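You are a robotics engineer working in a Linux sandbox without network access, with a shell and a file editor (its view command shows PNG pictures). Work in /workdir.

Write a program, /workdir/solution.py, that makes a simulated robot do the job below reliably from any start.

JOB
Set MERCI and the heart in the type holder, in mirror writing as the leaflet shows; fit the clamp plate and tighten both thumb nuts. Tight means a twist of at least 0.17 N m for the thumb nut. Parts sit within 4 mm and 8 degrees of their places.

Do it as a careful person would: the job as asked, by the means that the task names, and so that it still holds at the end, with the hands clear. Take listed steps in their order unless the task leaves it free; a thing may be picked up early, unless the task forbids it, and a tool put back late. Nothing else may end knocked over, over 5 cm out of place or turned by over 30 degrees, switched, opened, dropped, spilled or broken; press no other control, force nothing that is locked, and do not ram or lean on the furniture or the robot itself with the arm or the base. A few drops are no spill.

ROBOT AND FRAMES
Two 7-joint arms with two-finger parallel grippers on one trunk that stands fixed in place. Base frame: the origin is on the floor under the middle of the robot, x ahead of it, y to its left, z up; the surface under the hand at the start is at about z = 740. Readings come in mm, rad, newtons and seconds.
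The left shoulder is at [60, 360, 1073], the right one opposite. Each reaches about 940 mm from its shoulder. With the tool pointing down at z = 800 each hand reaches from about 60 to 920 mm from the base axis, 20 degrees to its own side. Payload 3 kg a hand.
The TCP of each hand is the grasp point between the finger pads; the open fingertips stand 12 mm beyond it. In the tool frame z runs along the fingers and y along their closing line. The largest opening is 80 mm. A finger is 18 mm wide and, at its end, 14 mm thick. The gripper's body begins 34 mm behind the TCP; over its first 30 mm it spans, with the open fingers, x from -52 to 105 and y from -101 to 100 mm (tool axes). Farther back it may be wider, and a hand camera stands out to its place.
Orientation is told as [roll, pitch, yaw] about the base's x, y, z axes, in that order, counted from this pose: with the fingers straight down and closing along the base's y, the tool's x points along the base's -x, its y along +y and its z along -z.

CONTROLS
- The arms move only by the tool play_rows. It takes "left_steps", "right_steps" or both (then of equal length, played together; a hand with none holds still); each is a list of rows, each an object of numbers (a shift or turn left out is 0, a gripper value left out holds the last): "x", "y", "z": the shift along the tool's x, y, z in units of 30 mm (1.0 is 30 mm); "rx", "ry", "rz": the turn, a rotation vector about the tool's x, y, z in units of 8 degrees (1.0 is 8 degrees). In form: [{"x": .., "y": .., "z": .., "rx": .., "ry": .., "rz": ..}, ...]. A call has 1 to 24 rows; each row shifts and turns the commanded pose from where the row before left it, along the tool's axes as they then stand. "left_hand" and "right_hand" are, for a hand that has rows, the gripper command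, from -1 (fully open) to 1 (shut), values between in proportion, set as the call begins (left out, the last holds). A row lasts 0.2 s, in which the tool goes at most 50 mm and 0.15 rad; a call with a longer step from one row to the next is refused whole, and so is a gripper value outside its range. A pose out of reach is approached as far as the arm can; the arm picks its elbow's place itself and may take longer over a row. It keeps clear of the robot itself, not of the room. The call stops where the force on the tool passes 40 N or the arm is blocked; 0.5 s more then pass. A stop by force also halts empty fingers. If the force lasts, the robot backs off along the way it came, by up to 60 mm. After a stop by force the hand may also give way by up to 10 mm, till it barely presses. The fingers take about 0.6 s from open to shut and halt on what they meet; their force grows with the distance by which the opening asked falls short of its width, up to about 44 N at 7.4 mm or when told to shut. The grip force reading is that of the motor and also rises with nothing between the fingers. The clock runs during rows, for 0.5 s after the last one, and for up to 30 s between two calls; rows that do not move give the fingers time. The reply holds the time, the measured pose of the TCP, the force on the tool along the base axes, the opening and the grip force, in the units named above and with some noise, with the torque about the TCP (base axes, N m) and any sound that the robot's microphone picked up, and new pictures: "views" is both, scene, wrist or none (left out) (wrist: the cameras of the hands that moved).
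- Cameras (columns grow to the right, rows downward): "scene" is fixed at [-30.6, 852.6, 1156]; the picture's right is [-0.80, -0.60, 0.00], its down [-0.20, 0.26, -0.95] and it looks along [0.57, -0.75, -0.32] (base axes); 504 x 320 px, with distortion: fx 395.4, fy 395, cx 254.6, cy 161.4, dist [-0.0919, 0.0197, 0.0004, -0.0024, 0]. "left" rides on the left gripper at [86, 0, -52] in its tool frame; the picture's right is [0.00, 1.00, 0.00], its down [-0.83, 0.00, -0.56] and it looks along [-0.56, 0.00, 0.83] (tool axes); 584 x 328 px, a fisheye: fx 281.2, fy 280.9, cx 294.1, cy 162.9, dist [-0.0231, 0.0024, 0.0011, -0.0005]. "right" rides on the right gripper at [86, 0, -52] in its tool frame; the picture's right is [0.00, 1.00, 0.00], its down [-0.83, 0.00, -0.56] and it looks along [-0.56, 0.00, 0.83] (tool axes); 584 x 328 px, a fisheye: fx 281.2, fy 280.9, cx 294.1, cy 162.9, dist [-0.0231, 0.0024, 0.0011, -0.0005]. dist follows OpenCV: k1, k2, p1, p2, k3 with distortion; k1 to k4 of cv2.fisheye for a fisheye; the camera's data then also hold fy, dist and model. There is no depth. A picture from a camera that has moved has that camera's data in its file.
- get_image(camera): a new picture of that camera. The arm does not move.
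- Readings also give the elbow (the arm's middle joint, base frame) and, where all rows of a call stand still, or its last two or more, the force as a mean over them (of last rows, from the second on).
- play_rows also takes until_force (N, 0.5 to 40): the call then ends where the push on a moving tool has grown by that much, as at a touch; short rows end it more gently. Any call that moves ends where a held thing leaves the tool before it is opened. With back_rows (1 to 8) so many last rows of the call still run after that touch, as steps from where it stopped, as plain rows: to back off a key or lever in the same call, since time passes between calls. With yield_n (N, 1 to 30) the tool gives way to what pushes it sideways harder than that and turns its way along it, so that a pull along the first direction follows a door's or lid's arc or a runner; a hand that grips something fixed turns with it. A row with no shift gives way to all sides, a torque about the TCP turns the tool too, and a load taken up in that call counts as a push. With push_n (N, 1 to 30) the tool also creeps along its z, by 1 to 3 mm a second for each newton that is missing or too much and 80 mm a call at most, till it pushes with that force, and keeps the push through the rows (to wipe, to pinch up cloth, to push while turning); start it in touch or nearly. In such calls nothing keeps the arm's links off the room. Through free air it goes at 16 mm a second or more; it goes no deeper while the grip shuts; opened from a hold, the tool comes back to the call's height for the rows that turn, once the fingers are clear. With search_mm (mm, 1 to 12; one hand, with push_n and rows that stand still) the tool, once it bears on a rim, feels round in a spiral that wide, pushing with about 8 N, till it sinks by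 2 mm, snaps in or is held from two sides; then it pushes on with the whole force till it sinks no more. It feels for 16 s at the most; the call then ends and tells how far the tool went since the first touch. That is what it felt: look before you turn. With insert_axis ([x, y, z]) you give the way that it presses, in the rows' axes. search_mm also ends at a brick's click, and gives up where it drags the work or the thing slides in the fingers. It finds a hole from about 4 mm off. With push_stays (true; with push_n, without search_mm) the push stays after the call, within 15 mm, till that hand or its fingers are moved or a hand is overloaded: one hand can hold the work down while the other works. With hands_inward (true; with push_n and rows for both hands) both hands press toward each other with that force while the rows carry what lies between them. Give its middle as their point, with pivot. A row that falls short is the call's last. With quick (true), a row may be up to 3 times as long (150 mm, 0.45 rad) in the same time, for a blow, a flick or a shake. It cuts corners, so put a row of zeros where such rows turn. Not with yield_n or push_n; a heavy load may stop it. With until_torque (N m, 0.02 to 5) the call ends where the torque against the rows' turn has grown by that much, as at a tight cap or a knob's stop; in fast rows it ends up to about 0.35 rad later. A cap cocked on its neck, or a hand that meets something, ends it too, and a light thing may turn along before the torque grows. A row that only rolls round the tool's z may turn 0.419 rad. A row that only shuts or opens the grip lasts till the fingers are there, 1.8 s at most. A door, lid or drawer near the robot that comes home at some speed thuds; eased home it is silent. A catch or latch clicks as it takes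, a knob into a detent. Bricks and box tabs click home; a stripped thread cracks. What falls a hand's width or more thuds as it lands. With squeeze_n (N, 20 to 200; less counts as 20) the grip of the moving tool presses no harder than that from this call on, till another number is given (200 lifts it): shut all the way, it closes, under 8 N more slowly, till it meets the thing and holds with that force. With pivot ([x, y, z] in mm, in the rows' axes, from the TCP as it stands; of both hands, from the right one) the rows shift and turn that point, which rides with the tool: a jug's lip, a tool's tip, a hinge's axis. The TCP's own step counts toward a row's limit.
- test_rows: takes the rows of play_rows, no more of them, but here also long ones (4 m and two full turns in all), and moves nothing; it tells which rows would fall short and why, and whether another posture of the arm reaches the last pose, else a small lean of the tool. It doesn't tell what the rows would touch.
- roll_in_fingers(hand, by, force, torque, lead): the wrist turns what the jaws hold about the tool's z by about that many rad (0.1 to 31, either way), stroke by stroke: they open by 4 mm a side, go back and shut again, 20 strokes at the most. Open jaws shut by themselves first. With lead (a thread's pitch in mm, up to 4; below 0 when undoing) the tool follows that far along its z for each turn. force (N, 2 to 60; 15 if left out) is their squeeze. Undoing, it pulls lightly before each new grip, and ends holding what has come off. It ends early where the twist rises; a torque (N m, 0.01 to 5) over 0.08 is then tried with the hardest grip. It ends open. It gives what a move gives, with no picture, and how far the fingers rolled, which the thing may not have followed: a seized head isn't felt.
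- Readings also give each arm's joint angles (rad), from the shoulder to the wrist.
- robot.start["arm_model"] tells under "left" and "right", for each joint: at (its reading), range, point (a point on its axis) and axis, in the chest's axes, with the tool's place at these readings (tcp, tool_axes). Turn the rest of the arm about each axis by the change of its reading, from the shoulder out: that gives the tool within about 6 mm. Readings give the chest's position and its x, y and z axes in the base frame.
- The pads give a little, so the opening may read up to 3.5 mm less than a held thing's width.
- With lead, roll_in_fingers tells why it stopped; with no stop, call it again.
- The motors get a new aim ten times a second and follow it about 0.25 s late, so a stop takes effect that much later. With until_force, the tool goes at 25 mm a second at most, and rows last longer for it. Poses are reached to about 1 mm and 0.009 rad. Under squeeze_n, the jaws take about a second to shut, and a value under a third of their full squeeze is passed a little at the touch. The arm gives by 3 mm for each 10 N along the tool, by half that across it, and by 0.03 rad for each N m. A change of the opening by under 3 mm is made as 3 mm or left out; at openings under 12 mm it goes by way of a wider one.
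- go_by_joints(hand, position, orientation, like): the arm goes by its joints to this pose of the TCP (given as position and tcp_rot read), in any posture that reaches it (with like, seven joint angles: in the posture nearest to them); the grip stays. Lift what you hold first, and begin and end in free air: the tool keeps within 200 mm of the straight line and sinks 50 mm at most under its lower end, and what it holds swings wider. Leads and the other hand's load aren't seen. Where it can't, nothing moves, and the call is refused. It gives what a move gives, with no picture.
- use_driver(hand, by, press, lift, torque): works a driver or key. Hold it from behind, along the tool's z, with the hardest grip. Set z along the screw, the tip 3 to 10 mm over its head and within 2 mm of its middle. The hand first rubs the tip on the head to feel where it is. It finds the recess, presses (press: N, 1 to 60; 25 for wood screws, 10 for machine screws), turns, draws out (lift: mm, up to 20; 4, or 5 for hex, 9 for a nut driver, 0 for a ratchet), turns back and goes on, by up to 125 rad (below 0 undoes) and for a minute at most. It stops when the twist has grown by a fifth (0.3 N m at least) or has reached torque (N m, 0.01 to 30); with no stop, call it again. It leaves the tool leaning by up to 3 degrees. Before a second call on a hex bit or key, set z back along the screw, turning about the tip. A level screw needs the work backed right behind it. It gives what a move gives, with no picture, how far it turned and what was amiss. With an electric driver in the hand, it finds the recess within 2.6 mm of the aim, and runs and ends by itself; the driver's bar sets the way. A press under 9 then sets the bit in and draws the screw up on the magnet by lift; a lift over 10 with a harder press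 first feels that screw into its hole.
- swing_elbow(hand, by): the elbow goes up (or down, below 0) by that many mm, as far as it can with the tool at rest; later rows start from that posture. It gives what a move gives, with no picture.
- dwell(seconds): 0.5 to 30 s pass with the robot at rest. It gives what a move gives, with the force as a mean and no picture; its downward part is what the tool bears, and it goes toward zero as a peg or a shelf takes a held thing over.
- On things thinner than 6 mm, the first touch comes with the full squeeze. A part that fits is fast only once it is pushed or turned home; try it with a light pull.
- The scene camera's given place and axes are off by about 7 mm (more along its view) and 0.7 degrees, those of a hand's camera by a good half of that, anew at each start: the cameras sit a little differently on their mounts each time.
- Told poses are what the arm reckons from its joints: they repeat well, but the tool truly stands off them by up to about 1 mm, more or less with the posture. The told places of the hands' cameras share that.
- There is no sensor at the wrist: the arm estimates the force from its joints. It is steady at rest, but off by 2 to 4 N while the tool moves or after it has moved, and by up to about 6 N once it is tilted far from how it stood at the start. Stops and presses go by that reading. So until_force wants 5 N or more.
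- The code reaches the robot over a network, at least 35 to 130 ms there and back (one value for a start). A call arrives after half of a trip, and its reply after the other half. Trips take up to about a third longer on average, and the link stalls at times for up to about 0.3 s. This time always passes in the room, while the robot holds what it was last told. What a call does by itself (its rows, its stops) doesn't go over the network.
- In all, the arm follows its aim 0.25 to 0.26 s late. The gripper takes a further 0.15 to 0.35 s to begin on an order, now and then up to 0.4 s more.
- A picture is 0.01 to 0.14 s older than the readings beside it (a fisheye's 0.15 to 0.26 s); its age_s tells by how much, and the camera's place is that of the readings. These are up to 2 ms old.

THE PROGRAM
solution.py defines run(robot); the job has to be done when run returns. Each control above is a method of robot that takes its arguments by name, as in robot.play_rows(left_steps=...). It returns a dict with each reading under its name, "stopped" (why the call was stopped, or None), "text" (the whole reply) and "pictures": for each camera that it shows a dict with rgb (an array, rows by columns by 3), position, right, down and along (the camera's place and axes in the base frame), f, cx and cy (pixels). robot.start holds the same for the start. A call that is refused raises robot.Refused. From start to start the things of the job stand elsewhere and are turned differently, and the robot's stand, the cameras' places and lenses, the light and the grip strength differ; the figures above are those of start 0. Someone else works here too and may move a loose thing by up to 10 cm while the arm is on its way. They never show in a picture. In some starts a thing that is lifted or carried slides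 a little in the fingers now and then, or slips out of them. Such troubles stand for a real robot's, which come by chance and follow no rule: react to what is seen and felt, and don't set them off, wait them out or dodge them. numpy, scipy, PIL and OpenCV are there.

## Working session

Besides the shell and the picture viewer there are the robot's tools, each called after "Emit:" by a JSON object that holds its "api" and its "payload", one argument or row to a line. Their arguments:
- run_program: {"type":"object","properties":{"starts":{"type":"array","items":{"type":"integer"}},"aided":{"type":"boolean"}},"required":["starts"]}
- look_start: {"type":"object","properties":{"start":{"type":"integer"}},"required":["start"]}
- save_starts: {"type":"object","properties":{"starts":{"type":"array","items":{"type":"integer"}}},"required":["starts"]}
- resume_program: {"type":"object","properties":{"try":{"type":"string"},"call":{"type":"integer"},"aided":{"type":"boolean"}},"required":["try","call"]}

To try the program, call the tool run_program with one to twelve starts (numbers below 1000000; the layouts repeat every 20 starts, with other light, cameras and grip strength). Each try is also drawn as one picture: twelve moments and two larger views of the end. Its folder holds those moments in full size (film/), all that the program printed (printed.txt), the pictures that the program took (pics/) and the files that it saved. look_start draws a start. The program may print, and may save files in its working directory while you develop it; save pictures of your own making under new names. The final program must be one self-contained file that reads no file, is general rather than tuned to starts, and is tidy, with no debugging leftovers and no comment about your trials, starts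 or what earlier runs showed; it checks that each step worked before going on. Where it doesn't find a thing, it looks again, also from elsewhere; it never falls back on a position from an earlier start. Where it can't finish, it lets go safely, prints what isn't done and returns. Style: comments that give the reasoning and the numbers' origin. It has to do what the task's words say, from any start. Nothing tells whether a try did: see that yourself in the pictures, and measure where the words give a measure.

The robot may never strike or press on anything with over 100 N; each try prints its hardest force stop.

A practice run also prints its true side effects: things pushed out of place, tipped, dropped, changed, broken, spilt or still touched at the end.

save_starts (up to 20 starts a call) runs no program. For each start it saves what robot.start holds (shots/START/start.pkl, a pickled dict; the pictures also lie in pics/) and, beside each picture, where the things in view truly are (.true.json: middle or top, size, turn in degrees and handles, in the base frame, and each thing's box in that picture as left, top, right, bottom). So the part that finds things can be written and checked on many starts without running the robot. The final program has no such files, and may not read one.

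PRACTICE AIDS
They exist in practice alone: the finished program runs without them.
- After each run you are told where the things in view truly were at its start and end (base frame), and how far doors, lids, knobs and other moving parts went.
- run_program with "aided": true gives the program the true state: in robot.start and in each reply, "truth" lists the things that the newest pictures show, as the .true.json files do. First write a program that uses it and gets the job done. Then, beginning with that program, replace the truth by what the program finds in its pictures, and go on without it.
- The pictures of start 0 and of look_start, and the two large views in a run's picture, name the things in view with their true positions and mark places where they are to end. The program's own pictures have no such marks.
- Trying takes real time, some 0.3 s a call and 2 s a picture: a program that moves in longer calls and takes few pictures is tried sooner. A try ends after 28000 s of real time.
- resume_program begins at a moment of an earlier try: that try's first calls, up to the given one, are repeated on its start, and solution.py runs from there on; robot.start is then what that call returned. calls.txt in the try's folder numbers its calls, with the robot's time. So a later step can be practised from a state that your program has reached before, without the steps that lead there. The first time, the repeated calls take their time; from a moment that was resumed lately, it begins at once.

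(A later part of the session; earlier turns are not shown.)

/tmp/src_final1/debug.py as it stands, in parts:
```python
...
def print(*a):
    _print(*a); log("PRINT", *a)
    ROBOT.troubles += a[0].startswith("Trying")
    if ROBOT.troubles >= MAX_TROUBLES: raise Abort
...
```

Emit:
{"api": "run_program", "payload": {
  "starts": [121,118,123,122,105,106],
  "aided": true
}}

```text
start 121: the program crashed; ended at 8 s after 6 calls; force stops 0; side effects: none; picture: runs/057_start121/film.png
truly, at the start (base frame, mm): type holder middle [544.0, -11.0, 757.0], turned 10.0 degrees; heart stamp middle [465.0, 426.0, 754.0], turned -38.0 degrees; letter i stamp middle [383.0, 284.0, 754.0], turned -177.0 degrees; letter c stamp middle [352.0, 106.0, 754.0], turned 37.0 degrees; letter r stamp middle [714.0, 151.0, 754.0], turned -150.0 degrees; letter e stamp middle [400.0, 152.0, 754.0], turned -31.0 degrees; letter m stamp middle [687.0, 282.0, 754.0], turned 74.0 degrees; clamp plate middle [595.0, -258.0, 756.0], turned -77.0 degrees; thumb nut middle [408.0, -134.0, 746.0], turned -173.0 degrees; thumb nut middle [408.0, -244.0, 746.0], turned -163.0 degrees; leaflet middle [785.0, -104.0, 873.0], turned -82.0 degrees; clamp rest middle [566.0, -265.0, 747.0], turned -77.0 degrees; letter a stamp middle [474.0, 261.0, 760.0], turned -90.0 degrees; letter l stamp middle [536.0, 209.0, 760.0], turned -90.0 degrees; type board middle [505.0, 235.0, 743.0], turned -90.0 degrees; small flower middle [418.0, 543.0, 758.0], turned -56.0 degrees
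truly, at the end (base frame, mm): type holder middle [544.0, -11.0, 757.0], turned 10.0 degrees; heart stamp middle [465.0, 426.0, 754.0], turned -38.0 degrees; letter i stamp middle [383.0, 284.0, 754.0], turned -177.0 degrees; letter c stamp middle [352.0, 106.0, 754.0], turned 37.0 degrees; letter r stamp middle [714.0, 151.0, 754.0], turned -150.0 degrees; letter e stamp middle [400.0, 152.0, 754.0], turned -31.0 degrees; letter m stamp middle [687.0, 282.0, 754.0], turned 74.0 degrees; clamp plate middle [595.0, -258.0, 756.0], turned -77.0 degrees; thumb nut middle [408.0, -134.0, 746.0], turned -173.0 degrees; thumb nut middle [408.0, -244.0, 746.0], turned -163.0 degrees; leaflet middle [785.0, -104.0, 873.0], turned -82.0 degrees; clamp rest middle [566.0, -265.0, 747.0], turned -77.0 degrees; letter a stamp middle [474.0, 261.0, 760.0], turned -90.0 degrees; letter l stamp middle [536.0, 209.0, 760.0], turned -90.0 degrees; type board middle [505.0, 235.0, 743.0], turned -90.0 degrees; small flower middle [418.0, 543.0, 758.0], turned -56.0 degrees
[(15.9, 15.3, 0.0), (16.1, 16.9, 0.0)]
probe only

start 118: the program crashed; ended at 8 s after 6 calls; force stops 0; side effects: none; picture: runs/057_start118/film.png
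truly, at the start (base frame, mm): type holder middle [544.0, 6.0, 757.0], turned -86.0 degrees; heart stamp middle [487.0, 449.0, 758.0], turned -169.0 degrees; letter i stamp middle [402.0, 42.0, 754.0], turned -16.0 degrees; letter c stamp middle [371.0, 347.0, 754.0], turned -138.0 degrees; letter r stamp middle [535.0, 185.0, 754.0], turned -151.0 degrees; letter e stamp middle [389.0, 179.0, 754.0], turned 125.0 degrees; letter m stamp middle [591.0, 147.0, 754.0], turned 94.0 degrees; clamp plate middle [451.0, -201.0, 756.0], turned -70.0 degrees; thumb nut middle [572.0, -159.0, 746.0], turned 5.0 degrees; thumb nut middle [406.0, -16.0, 746.0], turned 70.0 degrees; letter l stamp middle [556.0, 303.0, 760.0], turned -90.0 degrees; letter a stamp middle [494.0, 355.0, 760.0], turned -90.0 degrees; type board middle [525.0, 329.0, 743.0], turned -90.0 degrees; clamp rest middle [423.0, -211.0, 747.0], turned -70.0 degrees; spacer bead middle [532.0, -479.0, 750.0], turned -90.0 degrees; small bead middle [478.0, -479.0, 754.0], turned -90.0 degrees
truly, at the end (base frame, mm): type holder middle [544.0, 6.0, 757.0], turned -86.0 degrees; heart stamp middle [487.0, 449.0, 758.0], turned -169.0 degrees; letter i stamp middle [402.0, 42.0, 754.0], turned -16.0 degrees; letter c stamp middle [371.0, 347.0, 754.0], turned -138.0 degrees; letter r stamp middle [535.0, 185.0, 754.0], turned -151.0 degrees; letter e stamp middle [389.0, 179.0, 754.0], turned 125.0 degrees; letter m stamp middle [591.0, 147.0, 754.0], turned 94.0 degrees; clamp plate middle [451.0, -201.0, 756.0], turned -70.0 degrees; thumb nut middle [572.0, -159.0, 746.0], turned 5.0 degrees; thumb nut middle [406.0, -16.0, 746.0], turned 70.0 degrees; letter l stamp middle [556.0, 303.0, 760.0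], turned -90.0 degrees; letter a stamp middle [494.0, 355.0, 760.0], turned -90.0 degrees; type board middle [525.0, 329.0, 743.0], turned -90.0 degrees; clamp rest middle [423.0, -211.0, 747.0], turned -70.0 degrees; spacer bead middle [532.0, -479.0, 750.0], turned -90.0 degrees; small bead middle [478.0, -479.0, 754.0], turned -90.0 degrees
[(29.2, 28.6, 0.0), (29.6, 29.4, 0.0)]
probe only

start 123: the program crashed; ended at 8 s after 6 calls; force stops 0; side effects: none; picture: runs/057_start123/film.png
truly, at the start (base frame, mm): type holder middle [477.0, -137.0, 757.0], turned -95.0 degrees; heart stamp middle [259.0, 64.0, 754.0], turned 110.0 degrees; letter i stamp middle [492.0, 74.0, 754.0], turned 69.0 degrees; letter c stamp middle [498.0, 34.0, 754.0], turned 109.0 degrees; letter r stamp middle [420.0, 146.0, 760.0], turned 124.0 degrees; letter e stamp middle [414.0, 263.0, 754.0], turned 143.0 degrees; letter m stamp middle [525.0, 153.0, 754.0], turned 59.0 degrees; clamp plate middle [443.0, -375.0, 756.0], turned -62.0 degrees; thumb nut middle [353.0, -39.0, 746.0], turned 102.0 degrees; thumb nut middle [289.0, -84.0, 746.0], turned -166.0 degrees; leaflet middle [688.0, -85.0, 873.0], turned -94.0 degrees; twine reel middle [810.0, 250.0, 770.0], turned -20.0 degrees; letter l stamp middle [423.0, 84.0, 760.0], turned -90.0 degrees; letter a stamp middle [360.0, 135.0, 760.0], turned -90.0 degrees; type board middle [391.0, 110.0, 743.0], turned -90.0 degrees; twine reel middle [820.0, 370.0, 770.0], turned -60.0 degrees
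truly, at the end (base frame, mm): type holder middle [477.0, -137.0, 757.0], turned -95.0 degrees; heart stamp middle [259.0, 64.0, 754.0], turned 110.0 degrees; letter i stamp middle [492.0, 74.0, 754.0], turned 69.0 degrees; letter c stamp middle [498.0, 34.0, 754.0], turned 109.0 degrees; letter r stamp middle [420.0, 146.0, 760.0], turned 124.0 degrees; letter e stamp middle [414.0, 263.0, 754.0], turned 143.0 degrees; letter m stamp middle [525.0, 153.0, 754.0], turned 59.0 degrees; clamp plate middle [443.0, -375.0, 756.0], turned -62.0 degrees; thumb nut middle [353.0, -39.0, 746.0], turned 102.0 degrees; thumb nut middle [289.0, -84.0, 746.0], turned -166.0 degrees; leaflet middle [688.0, -85.0, 873.0], turned -94.0 degrees; twine reel middle [810.0, 250.0, 770.0], turned -20.0 degrees; letter l stamp middle [423.0, 84.0, 760.0], turned -90.0 degrees; letter a stamp middle [360.0, 135.0, 760.0], turned -90.0 degrees; type board middle [391.0, 110.0, 743.0], turned -90.0 degrees; twine reel middle [820.0, 370.0, 770.0], turned -60.0 degrees
[(16.2, 20.1, 0.0), (19.6, 20.0, 0.0)]
probe only

start 122: the program crashed; ended at 8 s after 6 calls; force stops 0; side effects: none; picture: runs/057_start122/film.png
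truly, at the start (base frame, mm): type holder middle [589.0, -143.0, 757.0], turned -173.0 degrees; heart stamp middle [467.0, 122.0, 754.0], turned -144.0 degrees; letter i stamp middle [649.0, 94.0, 760.0], turned 76.0 degrees; letter c stamp middle [658.0, 11.0, 760.0], turned -149.0 degrees; letter r stamp middle [498.0, 52.0, 754.0], turned 101.0 degrees; letter e stamp middle [719.0, 6.0, 754.0], turned 48.0 degrees; letter m stamp middle [594.0, 264.0, 754.0], turned 9.0 degrees; clamp plate middle [596.0, -409.0, 756.0], turned -73.0 degrees; thumb nut middle [743.0, -392.0, 746.0], turned 124.0 degrees; thumb nut middle [658.0, -272.0, 746.0], turned -179.0 degrees; letter a stamp middle [574.0, 111.0, 760.0], turned -90.0 degrees; letter l stamp middle [636.0, 59.0, 760.0], turned -90.0 degrees; type board middle [605.0, 85.0, 743.0], turned -90.0 degrees; clamp rest middle [568.0, -418.0, 747.0], turned -73.0 degrees; small flower middle [518.0, 393.0, 758.0], turned -56.0 degrees; small flower middle [584.0, 426.0, 758.0], turned -22.0 degrees
truly, at the end (base frame, mm): type holder middle [589.0, -143.0, 757.0], turned -173.0 degrees; heart stamp middle [467.0, 122.0, 754.0], turned -144.0 degrees; letter i stamp middle [649.0, 94.0, 760.0], turned 76.0 degrees; letter c stamp middle [658.0, 11.0, 760.0], turned -149.0 degrees; letter r stamp middle [498.0, 52.0, 754.0], turned 101.0 degrees; letter e stamp middle [719.0, 6.0, 754.0], turned 48.0 degrees; letter m stamp middle [594.0, 264.0, 754.0], turned 9.0 degrees; clamp plate middle [596.0, -409.0, 756.0], turned -73.0 degrees; thumb nut middle [743.0, -392.0, 746.0], turned 124.0 degrees; thumb nut middle [658.0, -272.0, 746.0], turned -179.0 degrees; letter a stamp middle [574.0, 111.0, 760.0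], turned -90.0 degrees; letter l stamp middle [636.0, 59.0, 760.0], turned -90.0 degrees; type board middle [605.0, 85.0, 743.0], turned -90.0 degrees; clamp rest middle [568.0, -418.0, 747.0], turned -73.0 degrees; small flower middle [518.0, 393.0, 758.0], turned -56.0 degrees; small flower middle [584.0, 426.0, 758.0], turned -22.0 degrees
[(18.1, 18.1, 0.0), (18.0, 17.5, 0.0)]
probe only

start 105: the program crashed; ended at 9 s after 6 calls; force stops 0; side effects: none; picture: runs/057_start105/film.png
truly, at the start (base frame, mm): type holder middle [637.0, -139.0, 757.0], turned -3.0 degrees; heart stamp middle [603.0, 193.0, 760.0], turned -64.0 degrees; letter i stamp middle [618.0, 246.0, 754.0], turned 142.0 degrees; letter c stamp middle [790.0, 149.0, 754.0], turned 145.0 degrees; letter r stamp middle [511.0, -88.0, 754.0], turned 77.0 degrees; letter e stamp middle [654.0, 3.0, 757.0], turned -107.0 degrees; letter m stamp middle [480.0, 188.0, 754.0], turned -56.0 degrees; clamp plate middle [706.0, -389.0, 756.0], turned -105.0 degrees; thumb nut middle [544.0, -260.0, 746.0], turned 38.0 degrees; thumb nut middle [621.0, -449.0, 751.0], turned -80.0 degrees; letter a stamp middle [551.0, 115.0, 760.0], turned -91.0 degrees; clamp rest middle [677.0, -382.0, 747.0], turned -105.0 degrees; small flower middle [517.0, 393.0, 758.0], turned -56.0 degrees; type board middle [582.0, 88.0, 743.0], turned -91.0 degrees; letter l stamp middle [613.0, 62.0, 760.0], turned -91.0 degrees; small flower middle [584.0, 427.0, 758.0], turned -22.0 degrees
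truly, at the end (base frame, mm): type holder middle [637.0, -139.0, 757.0], turned -3.0 degrees; heart stamp middle [603.0, 193.0, 760.0], turned -64.0 degrees; letter i stamp middle [618.0, 246.0, 754.0], turned 142.0 degrees; letter c stamp middle [790.0, 149.0, 754.0], turned 145.0 degrees; letter r stamp middle [511.0, -88.0, 754.0], turned 77.0 degrees; letter e stamp middle [654.0, 3.0, 757.0], turned -107.0 degrees; letter m stamp middle [480.0, 188.0, 754.0], turned -56.0 degrees; clamp plate middle [706.0, -389.0, 756.0], turned -105.0 degrees; thumb nut middle [544.0, -260.0, 746.0], turned 38.0 degrees; thumb nut middle [621.0, -449.0, 751.0], turned -80.0 degrees; letter a stamp middle [551.0, 115.0, 760.0], turned -91.0 degrees; clamp rest middle [677.0, -382.0, 747.0], turned -105.0 degrees; small flower middle [517.0, 393.0, 758.0], turned -56.0 degrees; type board middle [582.0, 88.0, 743.0], turned -91.0 degrees; letter l stamp middle [613.0, 62.0, 760.0], turned -91.0 degrees; small flower middle [584.0, 427.0, 758.0], turned -22.0 degrees
[(18.0, 18.0, 0.0), (18.2, 18.6, 0.0)]
probe only

start 106: the program crashed; ended at 8 s after 6 calls; force stops 0; side effects: none; picture: runs/057_start106/film.png
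truly, at the start (base frame, mm): type holder middle [412.0, -98.0, 757.0], turned -107.0 degrees; heart stamp middle [409.0, 118.0, 760.0], turned -112.0 degrees; letter i stamp middle [299.0, 159.0, 754.0], turned 60.0 degrees; letter c stamp middle [334.0, 89.0, 754.0], turned 18.0 degrees; letter r stamp middle [491.0, 227.0, 760.0], turned 101.0 degrees; letter e stamp middle [583.0, -11.0, 754.0], turned 120.0 degrees; letter m stamp middle [554.0, 299.0, 754.0], turned 119.0 degrees; clamp plate middle [513.0, -375.0, 756.0], turned -67.0 degrees; thumb nut middle [355.0, -280.0, 746.0], turned 128.0 degrees; thumb nut middle [562.0, -240.0, 746.0], turned 1.0 degrees; leaflet middle [740.0, -148.0, 873.0], turned -83.0 degrees; letter a stamp middle [424.0, 161.0, 760.0], turned -90.0 degrees; type board middle [455.0, 135.0, 743.0], turned -90.0 degrees; letter l stamp middle [486.0, 109.0, 760.0], turned -90.0 degrees; small flower middle [367.0, 443.0, 758.0], turned -56.0 degrees; small flower middle [434.0, 477.0, 758.0], turned -22.0 degrees
truly, at the end (base frame, mm): type holder middle [412.0, -98.0, 757.0], turned -107.0 degrees; heart stamp middle [409.0, 118.0, 760.0], turned -112.0 degrees; letter i stamp middle [299.0, 159.0, 754.0], turned 60.0 degrees; letter c stamp middle [334.0, 89.0, 754.0], turned 18.0 degrees; letter r stamp middle [491.0, 227.0, 760.0], turned 101.0 degrees; letter e stamp middle [583.0, -11.0, 754.0], turned 120.0 degrees; letter m stamp middle [554.0, 299.0, 754.0], turned 119.0 degrees; clamp plate middle [513.0, -375.0, 756.0], turned -67.0 degrees; thumb nut middle [355.0, -280.0, 746.0], turned 128.0 degrees; thumb nut middle [562.0, -240.0, 746.0], turned 1.0 degrees; leaflet middle [740.0, -148.0, 873.0],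 turned -83.0 degrees; letter a stamp middle [424.0, 161.0, 760.0], turned -90.0 degrees; type board middle [455.0, 135.0, 743.0], turned -90.0 degrees; letter l stamp middle [486.0, 109.0, 760.0], turned -90.0 degrees; small flower middle [367.0, 443.0, 758.0], turned -56.0 degrees; small flower middle [434.0, 477.0, 758.0], turned -22.0 degrees
[(31.3, 30.2, 0.0), (31.2, 30.6, 0.0)]
probe only
```

```bash
cd /workdir; cp /tmp/solution_final1.py solution.py; grep -H . runs/057_*/printed.txt | cut -c1-200 | grep '\[('
```

```text
runs/057_start105/printed.txt:[(18.0, 18.0, 0.0), (18.2, 18.6, 0.0)]
runs/057_start106/printed.txt:[(31.3, 30.2, 0.0), (31.2, 30.6, 0.0)]
runs/057_start118/printed.txt:[(29.2, 28.6, 0.0), (29.6, 29.4, 0.0)]
runs/057_start121/printed.txt:[(15.9, 15.3, 0.0), (16.1, 16.9, 0.0)]
runs/057_start122/printed.txt:[(18.1, 18.1, 0.0), (18.0, 17.5, 0.0)]
runs/057_start123/printed.txt:[(16.2, 20.1, 0.0), (19.6, 20.0, 0.0)]
```

```bash
cd /workdir; grep -n "def apart" -A4 src/10_geometry.py; grep -n "def tilt_of" -A4 src/10_geometry.py; python3 - <<'E'
import cv2,numpy as np
im=cv2.imread('/workdir/runs/051_start121/pics/560_right.png')[:,:,::-1]
print(im[52:72:3,272:296:4].reshape(7,-1)); print('plate',im[80,285],im[40,283])
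E
grep -h "in place nut" runs/0[45]*/log.txt | awk '{print $7}' | sort -n | awk '{a[NR]=$1} END{print NR,a[1],a[2],a[3],a[5],a[10],a[20],a[int(NR/2)]}'; grep -h "in place plate" runs/0[345]*/log.txt | awk '{print $6}' | sort -n | tr '\n' ' ' | cut -c1-400; sed -n '/^class View/,/def looks/p' src/20_camera.py
```

```text
84:def apart(a, b):
85-    """Distance over the table between two poses."""
86-    return np.hypot(*(a[:2, 3] - b[:2, 3]))
87-
88-
76:def tilt_of(pose):
77-    return np.degrees(np.arccos(np.clip(pose[2, 2], -1, 1)))
78-
79-
80-def turn_between(a, b):
[[255 228 156 253 225 156 253 229 161 255 232 169 255 231 166 253 232 169]
 [255 226 158 255 232 163 188 159  96 177 150  94 255 232 168 255 235 175]
 [253 225 156 255 230 163  75  50  21  54  31   6 255 241 175 250 230 172]
 [255 229 159 255 228 163 237 227 224 255 252 240 255 237 172 255 236 178]
 [255 231 164 255 231 167 255 252 213 255 243 203 251 231 173 254 235 179]
 [255 231 165 254 232 167 255 236 174 253 229 168 254 233 178 253 234 176]
 [255 229 166 251 227 166 255 232 168 253 231 173 251 232 175 254 235 177]]
plate [63 40  0] [169 186 157]
454 0.13 0.13 0.14 0.14 0.16 0.19 0.78
0.03 0.03 0.04 0.05 0.05 0.05 0.05 0.05 0.05 0.05 0.06 0.06 0.06 0.06 0.07 0.07 0.08 0.08 0.09 0.09 0.09 0.09 0.09 0.09 0.09 0.10 0.10 0.10 0.10 0.10 0.10 0.10 0.10 0.10 0.10 0.10 0.11 0.11 0.11 0.11 0.11 0.11 0.11 0.11 0.11 0.11 0.11 0.11 0.11 0.12 0.12 0.12 0.12 0.12 0.12 0.12 0.12 0.12 0.12 0.12 0.12 0.12 0.12 0.12 0.13 0.13 0.13 0.13 0.13 0.13 0.13 0.13 0.13 0.13 0.13 0.13 0.13 0.13 0.13 0.13 
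class View:
    """One picture with the pose that it was taken from.

    Exposure and colour cast differ between cameras, so colours are told relative to the green table,
    which fills a third or more of every picture: red and blue are the logs of those channels over green,
    light is the log of the brightness. In these terms steel and paper are at red 0.2, blue 0.05 to 0.12,
    the pale boards at 0.3, -0.1, brass at 0.2 to 0.5, below -0.6, and the handle at 0.5, -0.9.
    """

    def __init__(self, eye, tool, gap, picture):
        self.eye, self.tool, self.gap, self.rgb = eye, tool, gap, picture["rgb"]
        self.in_front = [box.at(tool, 1.0) for box in finger_boxes(gap)]
        light, red, blue = self.logs()
        green = (red < -0.08) & (blue > -0.45) & (blue < 0.1) & (light > np.log(60))
        if green.mean() < 0.02:
            green = light > 0
        self.neutral = [np.median(values[green]) for values in (light, red, blue)]
        self.level = float(np.median(self.rgb[..., 1][green])) + 1

    def logs(self):
        red, green, blue = cv2.split(np.log(cv2.GaussianBlur(self.rgb.astype(np.float32), (0, 0), 0.7) + 10))
        return green, red - green, blue - green

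    @property
    def camera(self):
        return self.tool @ self.eye.mount

    @property
    def origin(self):
        return self.camera[:3, 3]

    def project(self, points):
        return self.eye.pixels(apply(inverse(self.camera), points))

    def sees(self, points, others=()):
        """Which points lie in the picture, hidden neither by the hand nor by other boxes."""
        seen = self.eye.shows(self.project(points))
        for box in self.in_front + list(others):
            seen &= ~box.hides(self.origin, points)
        return seen

    @recent
    def tones(self):
        """Brightness and two colour differences. They are linear in the picture, so blur moves no edge."""
        mix = np.array([[0.3, 0.6, 0.1], [2, -2, 0], [0, -1, 1]], np.float32)
        return cv2.GaussianBlur(self.rgb.astype(np.float32), (0, 0), 0.6) @ mix.T / self.level

    @recent
    def looks(self):
```

```bash
cd /workdir; ls; wc -l src/*.py solution.py; cat src/70_job.py
```

```text
__pycache__
build.sh
dev
pics
runs
shots
solution.py
src
start0
   138 src/10_geometry.py
   121 src/20_camera.py
   173 src/25_fit.py
    77 src/30_things.py
   323 src/35_parts.py
   329 src/40_arm.py
   192 src/50_bench.py
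   174 src/60_grips.py
   712 src/70_job.py
    62 src/collect.py
   129 src/debug.py
    38 src/ex1.py
    39 src/ex10.py
    30 src/ex11.py
    48 src/ex2.py
    13 src/ex3.py
    26 src/ex4.py
    30 src/ex5.py
    19 src/ex6.py
    36 src/ex7.py
    34 src/ex8.py
    30 src/ex9.py
    31 src/ex_common.py
     6 src/tmp_view.py
  2213 solution.py
  5023 total


# ----------------------------------------------------------------------------- the job

# Waypoints and openings of the left hand, above and in front of the leaflets; the right one mirrors them.
SURVEY = (((410, 400, 1060, 0, 22, 0), 80), ((490, 400, 1070, 0, 0, 0), 20),
          ((490, 130, 1070, 0, 0, 0), 50), ((410, 130, 1060, 0, 22, 0), 30))
SURVEY_SHIFTS = ((0, 0), (-40, 60), (20, -60))
# The stamps stop the open fingers at 42 degrees either way from square to the row.
SWING = 31.0
# Twists in N m. The wrist's estimate is about 0.05 unsure, so the first lies that much above the 0.17 that is
# asked. At about the second the pads slip, which spares the thread.
TIGHT, FIRM = 0.22, 0.34


class Job:
    def __init__(self, robot):
        self.arms = [Arm(robot, "left"), Arm(robot, "right")]
        self.active = None          # the arm that is not parked
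        self.bench = None
        self.surveys, self.misses, self.stale = 0, 0, True
        self.fruitless = 0          # the troubles since something was last picked up or done
        self.carrying = None        # the plan of the part in the hand
        self.failed = []            # the arms and waypoints of picks that went wrong
        self.efforts = {arm: partial(self.effort, arm) for arm in self.arms}
        self.tight = set()
        self.begun = False          # whether anything has been picked up
        self.homes = {}             # where the spare stamps stood before that

    # -- getting about

    def obstacles(self):
        return self.bench.obstacles() if self.bench else []

    def engage(self, arm):
        """Let one arm work, or none; the other waits at the side."""
        if self.active not in (None, arm):
            self.active.park(self.obstacles())
        self.active = arm

    def effort(self, arm, way):
        """What speaks against an arm's going to a waypoint; a failure there counts against all like it, too."""
        failures = [np.abs(way - failed) for other, failed in self.failed if other is arm]
        repeats = sum(int(off[:3].max() < 60) + int(off.max() < 20) for off in failures)
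        return 2 * arm.strain(way) + 0.4 * (arm is not self.active) + abs(way[3] - arm.aim[3]) / 500 + 0.7 * repeats

    def venture(self, arm, path):
        """Follow a path and take a picture. If that fails, the path's end is avoided from then on."""
        self.failed.append((arm, path[-1]))
        view = arm.follow(path, look=True)
        self.failed.pop()
        return view

    def look_at(self, target, distance, earlier=(), toward=None):
        """A picture of a place: from a given side, else 40 degrees off the earlier ones, else from above."""
        def unfit(side):
            if toward is None and earlier:
                return 15 * sum(max(0, side @ unit(view.origin - target) - 0.77) for view in earlier)
            return 8 * (1 - side @ (UP if toward is None else toward))

        # The holder and the row of stamps can hide what lies beside them.
        walls, ring = [box.at(self.bench.holder) for box in (HEAD, ROW)], target + circle(13, 0)
        options, yaws, pitches = [], range(-180, 180, 30), (30, 15, 0, -15)
        for arm, yaw, pitch, farther in itertools.product(self.arms, yaws, pitches, (0, 40, 90)):
            pose = arm.viewpoint(target, distance + farther, yaw, pitch)
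            camera = pose @ arm.eye.mount
            hidden = np.any([wall.hides(camera[:3, 3], ring) for wall in walls], 0).mean()
            cost = unfit(-camera[:3, 2]) + 4 * hidden + farther / 60
            options += [(cost + 2 * self.effort(arm, way), arm, way) for way in arm.ways_for(pose)]
        obstacles, refusals = self.obstacles(), 0
        for _, arm, way in sorted(options, key=lambda option: option[0]):
            points = arm.points
            if lifted(way, points)[2] == way[2] and arm.clearance([way], obstacles, points) > 0:
                self.engage(arm)
                path = arm.path_to(way, obstacles)
                if path:
                    return self.venture(arm, path)
                refusals += 1
                if refusals == 12:
                    break
        raise OutOfSight("no hand can get a close look at a thing")

    def close_views(self, target, distance):
        """Two pictures of a place from different sides, or none if it can't be seen."""
        with suppress(OutOfSight):
            view = self.look_at(target, distance + 15)
            return [view, self.look_at(target, distance, [view])]

    # -- finding things

    def survey(self):
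        """Eight pictures from high up, from other places each time. The first ones also calibrate the cameras."""
        shift = np.r_[SURVEY_SHIFTS[self.surveys % len(SURVEY_SHIFTS)], 0, 0, 0, 0]
        self.surveys += 1
        self.engage(None)
        views = []
        for arm in self.arms:
            self.engage(arm)
            for way, opening in SURVEY:
                arm.spread(opening)
                views.append(arm.go(arm.mirrored(way + shift), self.obstacles(), look=True))
            arm.calibrated = arm.calibrated or calibrate(arm.eye, views[-len(SURVEY):]) > 0.85
            if not arm.calibrated:
                raise Trouble(f"the {arm.side} camera does not show the finger pads clearly")
        return views

    def take_stock(self):
        views = self.survey()
        self.bench = self.bench or Bench(views)
        self.bench.views = views
        keep("survey", None, views, None)
        self.find_holder()
        # A thing whose kind is in doubt, or turns up too often, is looked at anew.
        self.bench.loose = [part for part in self.bench.loose
                            if part.hidden or part.named and len(self.having(part.kind)) <= 1 + (part.kind == "nut")]
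        self.bench.find_spots()
        if not self.having("plate"):
            self.find_plate()
        self.check_known()
        self.examine_spots()
        self.stale = False

    def having(self, kind):
        return [part for part in self.bench.known if part.kind == kind and (part.named or part not in self.bench.loose)]

    def locate_holder(self, views, hidden=()):
        """Correct the holder's pose, which a push of 4 N shifts."""
        bench = self.bench
        pose, share = bench.fit_holder(views, "plate" in bench.fitted, hidden)
        log("holder", share, step_between(bench.holder, pose) * K)
        keep("holder", None, views, pose)
        if share < 0.4:
            raise Trouble("the holder is not where it was")
        bench.move_holder(pose)

    def find_holder(self):
        bench, before = self.bench, self.bench.holder
        for score, pose in bench.holder_places():
            bench.move_holder(pose)
            views = self.close_views(apply(pose, (0, 0, RIM)), 175)
            if not views:
                continue
            # Whatever is in it, the outer edges are there. Only the short ones show a shift along the slot.
            fits = [bench.fit_holder(views, plated, [ROW.at(pose)], shift)
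                    for plated in (False, True) for shift in (0, -8, 8)]
            pose, share = max(fits, key=lambda fit: fit[1])
            log("find holder", share, score, pose[:3, 3], yaw_of(pose))
            keep("holder", None, views, pose)
            # The holder scores 0.65 or more from afar and 0.5 or more from near; other things reach 0.6 and 0.4.
            clear = share > 0.35 and score + share > 1.1
            # A plate that has fallen onto it hides most of its edges, but hardly moves it.
            if clear or score > 0.8 and before is not None and apart(pose, before) < 15:
                bench.move_holder(pose if clear else before)
                return self.review(views)
        if before is not None:
            bench.move_holder(before)
        raise Trouble("the holder was not found")

    def review(self, views):
        """See how far the work in the holder has come."""
        bench = self.bench
        bench.fitted = {name: part for name, part in bench.fitted.items() if name in WORD}
        # Under the plate the stamps can't have moved.
        if len(bench.fitted) == len(WORD) and self.in_place("plate", views):
            for name in NUTS:
                self.in_place(name, views)
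        else:
            bench.fitted = {}
            for name in SEATS:
                if not self.in_place(name, views):
                    break

    def find_plate(self):
        bench, plate = self.bench, Part("plate", None)
        for pose in bench.plate_places():
            views = plate.likeness < PLAINLY and self.close_views(apply(pose, PLATE.middle), 185)
            fit = views and bench.fit_plate(views, pose)
            if fit and 0.45 < fit.likeness < PLAINLY:
                # Two views that show it only in part leave it open how it leans.
                with suppress(OutOfSight):
                    for _ in range(2):
                        views.append(self.look_at(fit.centre, 185, views))
                fit = bench.fit_plate(views, pose)
            if fit:
                log("plate", fit.likeness, pose[:3, 3], fit.centre, tilt_of(fit.pose))
                keep("plate", fit, views, pose, bench.neighbours(pose[:3, 3]))
                plate = max(plate, fit, key=lambda part: part.likeness)
        if plate.likeness < 0.5:
            raise Trouble("the clamp plate was not found")
        bench.loose.append(plate)
        if tilt_of(plate.pose) < 0.1 and abs(plate.bottom - TABLE - RIB_TOP) < 1:
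            bench.ribs = bench.ribs or [RIBS.at(plate.pose)]
        if distance_from(plate.boxes(), ROW.at(bench.holder).surface(5)).min() < 5:
            # It has fallen onto the row, and hides the stamps there.
            bench.fitted = {name: Part(name, bench.holder @ SEATS[name]) for name in WORD}
            self.stage(plate)

    def check_known(self):
        """Look whether things still stand as they did: those that something new may have hit, or after misses all."""
        bench = self.bench
        for part in [part for part in bench.loose if part.kind != "plate"]:
            if self.misses > 1 or any(np.linalg.norm(spot - part.centre) < 60 for spot in bench.spots):
                with suppress(OutOfSight):
                    now = Part(part.kind, part.pose)
                    if not now.refit([self.look_at(part.centre, 150)], bench.neighbours(part.centre, part)) \
                            or apart(now.pose, part.pose) > 3:
                        bench.loose.remove(part)
                        bench.spots.append(part.centre)
                    log("neighbour", part.kind, part in bench.loose, now.likeness, now.marked, now.edges, now.centre - part.centre)

    def examine_spots(self):
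        """Look at the spots on the work place, which reaches about 450 mm from the holder, and farther if need be."""
        bench = self.bench

        def complete():
            unread = sum(part.hidden for part in bench.loose)
            return sum(not self.having(kind) for kind in WORD) <= unread and len(self.having("nut")) >= 2

        def worth_a_look(spot):
            if np.linalg.norm(spot - bench.holder[:3, 3]) < 450 \
                    or any(np.linalg.norm(spot - site) < 30 for site in bench.sites):
                return True
            # A part that was dropped is not among the other things that have lain farther off from the first.
            old = self.begun and self.misses < 3 and chart(bench.first_views, spot[None, None], "yellow")[0, 0] > 0
            return not complete() and not old

        while (spot := next(filter(worth_a_look, bench.spots), None)) is not None:
            self.examine(spot)
        for part in list(bench.loose) if self.misses else ():
            if not complete() and part.kind != "plate":
                self.examine(part.centre)       # what lies right against it makes no spot of its own
        if not complete():
            self.miss("not all stamps and nuts were found")
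        for kind in SPARES:
            for part in self.having(kind):
                if tilt_of(part.pose) < 1 and not self.begun:
                    self.homes[kind] = part.pose

    def miss(self, what):
        """Give up for now; the next search will be more thorough."""
        self.misses += 1
        raise Trouble(what)

    def identify(self, spot):
        """The stamp or nut that is most like what lies at a spot, and whether it fits well enough."""
        views, neighbours = self.close_views(spot, 135), self.bench.neighbours(spot)
        if not views:
            return None, False
        elsewhere = [kind for kind in WIDTHS if self.having(kind)]

        def best_near(place, offset=0):
            part = recognise(views, meeting_point(views, place, neighbours) + offset, neighbours, elsewhere)
            return part, part.settle(self.bench.levels(part.centre), neighbours)

        part, found = best_near(spot)
        plain = found and part.named and tilt_of(part.pose) < 1
        # A thing that leans or fits badly gets two more looks, one that lies gets them at both its ends.
        if not plain and part.likeness > 0.5 and part.centre[2] > TABLE and (part.edges > 0.35 or self.misses):
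            axis = part.pose[:3, 2]
            with suppress(OutOfSight):
                for toward in (axis, -axis) if abs(axis[2]) < 0.7 else (None, None):
                    views.append(self.look_at(part.centre, 135, views, toward))
            part, found = best_near(part.centre)
            # Two things that lie close together make one blot, whose middle is that of neither.
            for offset in circle(12, 0)[1::3] if self.misses else ():
                if not found:
                    part, found = best_near(spot, offset)
        log("examine", spot, part.kind, found, part.likeness, part.marked, part.edges, part.centre, yaw_of(part.pose), tilt_of(part.pose))
        keep("examine", part, views, frame(spot), neighbours)
        return part, found

    def examine(self, spot):
        bench = self.bench
        part, found = self.identify(spot)
        if found and distance_from(bench.parts(), part.centre) > 0:
            bench.loose.append(part)
            bench.sites.append(part.centre)
            bench.spots = [other for other in bench.spots if distance_from(part.boxes(), other) > 6]
        else:
            bench.spots = [other for other in bench.spots if other is not spot]
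< truncated lines 317-456 >
...mes:
            yield [self.homes[kind]]
        # Let go at a slant, a thing rocks upright; the narrowest stamp would fall over at 20 degrees, a nut at 65.
        slant = 35 if kind == "nut" else 10
        slants = [frame(**{axis: angle}) for angle in (slant, -slant) for axis in ("pitch", "roll")]
        if kind == "plate":
            slants = [frame(roll=angle) for angle in BAR_ROLLS[1:]]
        upright = [poses(turn) for turn in [frame()] + slants]
        yield from upright
        # A stamp lies on its side and a nut on its rim; that also rocks back from up to 24 degrees.
        sideways = [rested(kind, frame(pitch=90) @ frame(yaw=spin)) for spin in range(0, 360, 90)]
        for turn in {"plate": [], "nut": [frame(pitch=angle) for angle in (90, 100)]}.get(kind, sideways):
            if best_plan(bench, part, poses(turn), self.efforts, cramped=cramped):
                # A stamp can't be stood up from behind: its face has to point roughly at the robot or sideways.
                yield [pose for pose in poses(turn)[:60] if pose[0, 2] < 0.6
                       and any(best_plan(bench, Part(kind, pose), goals, self.efforts) for goals in upright)]
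        if cramped:
            yield poses(rested(kind, part.pose))        # at least it comes into the open

    def stage(self, part):
        """Move a part that can't go straight into the holder to a free place."""
        for cramped, goals in ((cramped, goals) for cramped in (False, True) for goals in self.stagings(part, cramped)):
            plan, view = self.plan(part, goals, cramped=cramped)
            if plan:
                break
        else:
            self.bench.loose.remove(part)
            self.miss(f"no hand can take the {part.kind}")
        self.pick_up(plan, view)
        arm = plan.arm
        self.carry([lifted(plan.place, arm.points, 2)])
        place = waypoint(plan.goal @ plan.grip, plan.place[3])
        arm.move([raised(place, 12)], 10.0)
        if arm.press(raised(place, -1.5)) > 5:
            raise Trouble(f"something is in the way where the {part.kind} was to go")
        self.release()
        arm.rise()
        self.failed.pop()
        if part.kind == "plate":
            raise Trouble("the plate had to be moved")
        self.bench.spots.insert(0, Part(part.kind, plan.goal).centre)
        self.examine_spots()

    def fetch(self, kind, seats):
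        """Pick a part up in a grip that suits one of its seats in the holder, and tell which seat."""
        bench = self.bench
        for part in list(bench.loose):
            if part.kind != kind and HEAD.at(bench.holder).distance(part.centre) < 16 and part.bottom > BOARD + 3:
                self.stage(part)        # it has fallen into the holder or onto it
        for _ in range(5):
            parts = sorted((part for part in self.having(kind) if part in bench.loose), key=lambda part: -part.marked)
            for part in parts:
                plan, view = self.plan(part, [bench.holder @ seat for seat in seats], fine=True)
                if plan:
                    self.pick_up(plan, view)
                    return inverse(bench.holder) @ plan.goal
            if not parts and kind in WIDTHS:
                parts = sorted((part for part in bench.loose if part.hidden),
                               key=lambda part: abs(WIDTHS[part.kind] - WIDTHS[kind]))
            if not parts:
                self.miss(f"the {kind} was not found")
            self.stage(parts[0])
        raise Trouble(f"the {kind} could not be brought into a good grip")

    def insert(self, seat, entries):
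        """Bring the part in the hand down into a seat in the holder.

        Its way leads through narrow places; each is given by its height over the seat and by how far along
        the slot the part is best off the seat there. Where it sticks, the robot presses a little
        harder, and only then feels for the way in, since that can drag the holder along.
        """
        plan, bench = self.carrying, self.bench
        arm = plan.arm

        def way(height, along=0.0):
            return waypoint(bench.holder @ frame((along, 0, height)) @ seat @ plan.grip, plan.place[3])

        # The plate or a nut would hide an end of the holder, so with them the camera looks from beside the row.
        above = lifted(way(0, entries[0][1]), arm.points, 8)
        asides = {"plate": (-50, 50, 0), "nut": (-30, 30, 0)}.get(plan.part.kind, (0,))
        goals = [above + np.r_[bench.holder[:3, 1] * aside, 0, 0, 0] for aside in asides]
        # Nothing is held near the table's edge without need.
        view = self.carry(sorted(goals, key=lambda goal: max(0, bench.front + 130 - goal[0])), [above])
        self.locate_holder([view], plan.part.boxes(1.0))
        over = way(entries[0][0] + 4, entries[0][1])
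        arm.move([np.r_[over[:2], arm.aim[2], over[3:]], over], 10.0)
        for (height, along), (deeper, _) in zip(entries, entries[1:] + [(-3.5, 0)]):
            arm.move([np.r_[way(0, along)[:2], arm.aim[2], way(0)[3:]]])
            for force, feeling in ((6, False), (10, False), (6, True)):
                if feeling:
                    arm.play([{}] * 3, push_n=9, search_mm=3)
                    log("search", arm.reply["stopped"], arm.reply["text"].split("\n")[-3:-2])
                    arm.aim = arm.where
                arm.press(np.r_[arm.aim[:2], way(deeper + 2)[2], arm.aim[3:]], 1.5, force)
                short = arm.where[2] - way(max(0, deeper + 2))[2]
                log("press", plan.part.kind, force, height, short, (inverse(bench.holder @ seat) @ arm.pose @ inverse(plan.grip))[:3, 3], arm.reading("ft_force"))
                if short < 2:
                    break
            else:
                raise Trouble(f"the {plan.part.kind} did not go in")

    def leave(self, name):
        """Let go of the part in its seat, and see that it is there."""
        plan, bench = self.carrying, self.bench
        arm, part = plan.arm, plan.part
        # Feeling its way in, the part may have dragged the holder along.
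        dragged = np.r_[(arm.pose @ inverse(plan.grip) - bench.holder @ SEATS[name])[:2, 3], 0]
        self.release()
        view = arm.rise(25, look=True)
        bench.move_holder(frame(dragged) @ bench.holder)
        if name == "plate":
            bench.fitted[name] = part
        self.locate_holder([view], [] if name == "plate" else part.shape.at(bench.holder @ SEATS[name], 1.0))
        if not self.in_place(name, [view]):
            raise Trouble(f"the {part.kind} does not sit right")
        self.failed.pop()

    # -- the steps

    def set_stamp(self, name):
        """Each stamp goes in 6 mm off the one before and is slid up to it; the last one takes the gap that is left."""
        last = name == WORD[-1]
        entry = frame((0 if last else -6, 0, 0)) @ SEATS[name]
        self.fetch(name, [entry])
        self.insert(entry, [(LETTER_TOP, -2.5 * last), (RIM - SLOT_FLOOR, 0)])
        arm = self.carrying.arm
        if not last:
            reached = (inverse(self.bench.holder @ SEATS[name]) @ arm.pose @ inverse(self.carrying.grip))[0, 3]
            arm.move([raised(arm.where, 0.5)])
            # A millimetre too far only shifts the holder, and makes sure that the row is closed.
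            arm.press(arm.aim + np.r_[self.bench.holder[:3, 0] * (1.2 - reached), 0, 0, 0], 1.0)
        self.leave(name)

    def fit_plate(self, name):
        """The window passes over the letters, which are packed toward +x, before the holes meet the studs."""
        seat = self.fetch(name, [SEATS[name] @ frame(yaw=yaw) for yaw in (0, 180)])
        self.insert(seat, [(SLOT_FLOOR + LETTER_TOP - RIM, 0.7), (STUD_TIP - RIM, 0)])
        self.leave(name)

    def start_nut(self, name):
        seat = self.fetch("nut", [SEATS[name] @ frame((0, 0, NUT_STARTED - NUT_HOME), flip + yaw)
                                  for yaw in (0, 20, -20) for flip in (0, 180)])
        self.insert(seat, [(STUD_TIP - NUT_STARTED, 0)])
        self.leave(name)
        self.tight.discard(name)
        nut = self.bench.fitted[name]
        if nut.bottom < TABLE + NUT_HOME + 2.5:
            # It has slid right over the thread, so it is upside down after all.
            nut.pose = nut.pose @ NUT_FLIP
            self.bench.loose.append(self.bench.fitted.pop(name))
            self.stage(nut)

    def straddle(self, name):
        """Bring open fingers down round a nut on its stud, square to the row. Returns the arm and that waypoint."""
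        bench = self.bench
        points = hand_points(2 * NUT_RADIUS + PLAY)

        def pose(flip):
            return bench.holder @ SEATS[name] @ frame((0, 0, FINGERTIP + 2.5), flip) @ FINGERS_DOWN

        options = [(sum(self.effort(arm, turned(way, by)) for by in (-SWING, SWING)), arm, flip, way)
                   for arm in self.arms for flip in (0, 180) for way in arm.ways_for(pose(flip))]
        for cost, arm, flip, way in sorted(options, key=lambda option: option[0]):
            sweep = [turned(way, by) for by in np.linspace(-SWING, SWING, 5)]
            if cost == np.inf or arm.clearance(sweep, bench.obstacles(bench.fitted[name], 0.0), points) < 0:
                continue
            self.engage(arm)
            arm.spread(2 * NUT_RADIUS + PLAY)
            path = arm.path_to(raised(way, 35), self.obstacles(), sweep)
            if path:
                self.nut_height(name, self.venture(arm, path))
                way = waypoint(pose(flip), way[3])
                arm.move([raised(way, 30)])
                if arm.press(way, 3.0, 8.0) > 2:
                    self.failed.append((arm, turned(way, SWING)))
                    raise Trouble("the fingers did not get down round a nut")
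                return arm, way
        raise Trouble("no hand can turn a nut there")

    def nut_height(self, name, view):
        """See that a nut is on its stud, and tell how far above the plate."""
        self.locate_holder([view])
        if not self.in_place(name, [view]):
            raise Trouble("a nut is not on its stud")
        return self.bench.fitted[name].bottom - TABLE - NUT_HOME

    def stroke(self, arm, way, torque):
        """Turn a straddled nut clockwise as far as the row of stamps allows, and tell whether a torque was reached."""
        arm.move([turned(way, SWING)])
        stopped = arm.call("roll_in_fingers", hand=arm.side, by=np.radians(2 * SWING),
                           force=30, torque=torque, lead=PITCH)
        log("roll", torque, bool(stopped), arm.where - way, nut_yaw(arm, way, stopped or torque == FIRM))
        arm.aim, arm.opening = arm.where, None
        arm.spread(2 * NUT_RADIUS + PLAY)
        if stopped and "torque asked for" not in stopped:
            raise Trouble(f"turning a nut ended early ({stopped})")
        return bool(stopped)

    def tighten(self, name):
        """Turn a nut, stroke by stroke, till it is down on the plate and withstands the torque."""
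        # The 6 mm of thread take about 38 strokes.
        for _ in range(4):
            arm, way = self.straddle(name)
            tight = any(self.stroke(arm, way, TIGHT) for _ in range(15))
            if tight:
                # A single reading may be a peak. Harder strokes give a margin, and two last ones are the test.
                for _ in range(5):
                    self.stroke(arm, way, FIRM)
                tight = all(self.stroke(arm, way, TIGHT) for _ in range(2))
            arm.move([way])
            height = self.nut_height(name, arm.move([raised(way, 35)], 15.0, look=True))
            if tight and height < 2.5:
                self.tight.add(name)
                return
        raise Trouble("a nut did not become tight")

    # -- the whole

    def let_go(self):
        """After trouble: put what the hand still holds back where it came from, and clear the table."""
        arm, plan = self.active, self.carrying
        if plan and arm.gap > 5:
            with suppress(Stalled):
                arm.rise(10)
            arm.go(lifted(plan.pick, arm.points, 2), self.obstacles())
            arm.press(raised(plan.pick, -1), 2.0)
        if plan:
            self.release()
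        elif arm and arm.opening == 0:
            arm.spread(arm.gap + PLAY, squeeze_n=200)
        if arm:
            with suppress(Stalled):
                arm.rise(10)

    def strays(self):
        """The spare stamps that a falling part has knocked over or aside; one that hides its face may be among them."""
        unread = [part for part in self.bench.loose if part.hidden] if self.homes else []
        return [part for kind, home in self.homes.items() for part in self.having(kind) or unread
                if apart(part.pose, home) > 30 or turn_between(part.pose, home) > 20]

    def remaining(self):
        """The steps that are still to do, in their order: (what, method, the part or its name)."""
        fitted = self.bench.fitted if self.bench else {}
        steps = [(f"set the stamp {name}", self.set_stamp, name) for name in WORD]
        steps += [("fit the clamp plate", self.fit_plate, "plate")]
        steps += [(f"put thumb {name} on its stud", self.start_nut, name) for name in NUTS]
        steps = [step for step in steps if step[2] not in fitted]
        steps += [(f"tighten thumb {name}", self.tighten, name)
                  for name in NUTS if name not in self.tight or name not in fitted]
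        return steps + [("put a spare stamp back", self.stage, part) for part in self.strays()]

    def work(self):
        # The hands start somewhere over the table: first up, above the leaflets, then aside.
        for arm in self.arms:
            arm.move([np.r_[arm.aim[:2], PARKED[2], arm.aim[3:]]])
            arm.park([])
        attempts = Counter()
        while self.remaining():
            what, step, name = self.remaining()[0]
            if attempts[what] == 25 or self.fruitless == 8:
                return
            try:
                if self.stale:
                    self.let_go()
                    self.take_stock()
                    continue
                log("STEP", what)
                step(name)
                self.fruitless = 0
            except FAULTS as trouble:
                print(f"Trying to {what}: {trouble}.")
                self.stale, self.fruitless = True, self.fruitless + 1
            attempts[what] += 1

    def finish(self):
        """Leave the hands empty and at the sides."""
        for _ in range(3):
            try:
                self.let_go()
                return self.engage(None)
            except FAULTS as trouble:
                print(f"Clearing the hands: {trouble}.")


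def run(robot):
    job = Job(robot)
    try:
        job.work()
    except FAULTS as trouble:
        print(f"Giving up: {trouble}.")
    job.finish()
    left = [step[0] for step in job.remaining()]
    print("Not done: " + "; ".join(left) + "." if left else "Done: the type is set and clamped.")
```

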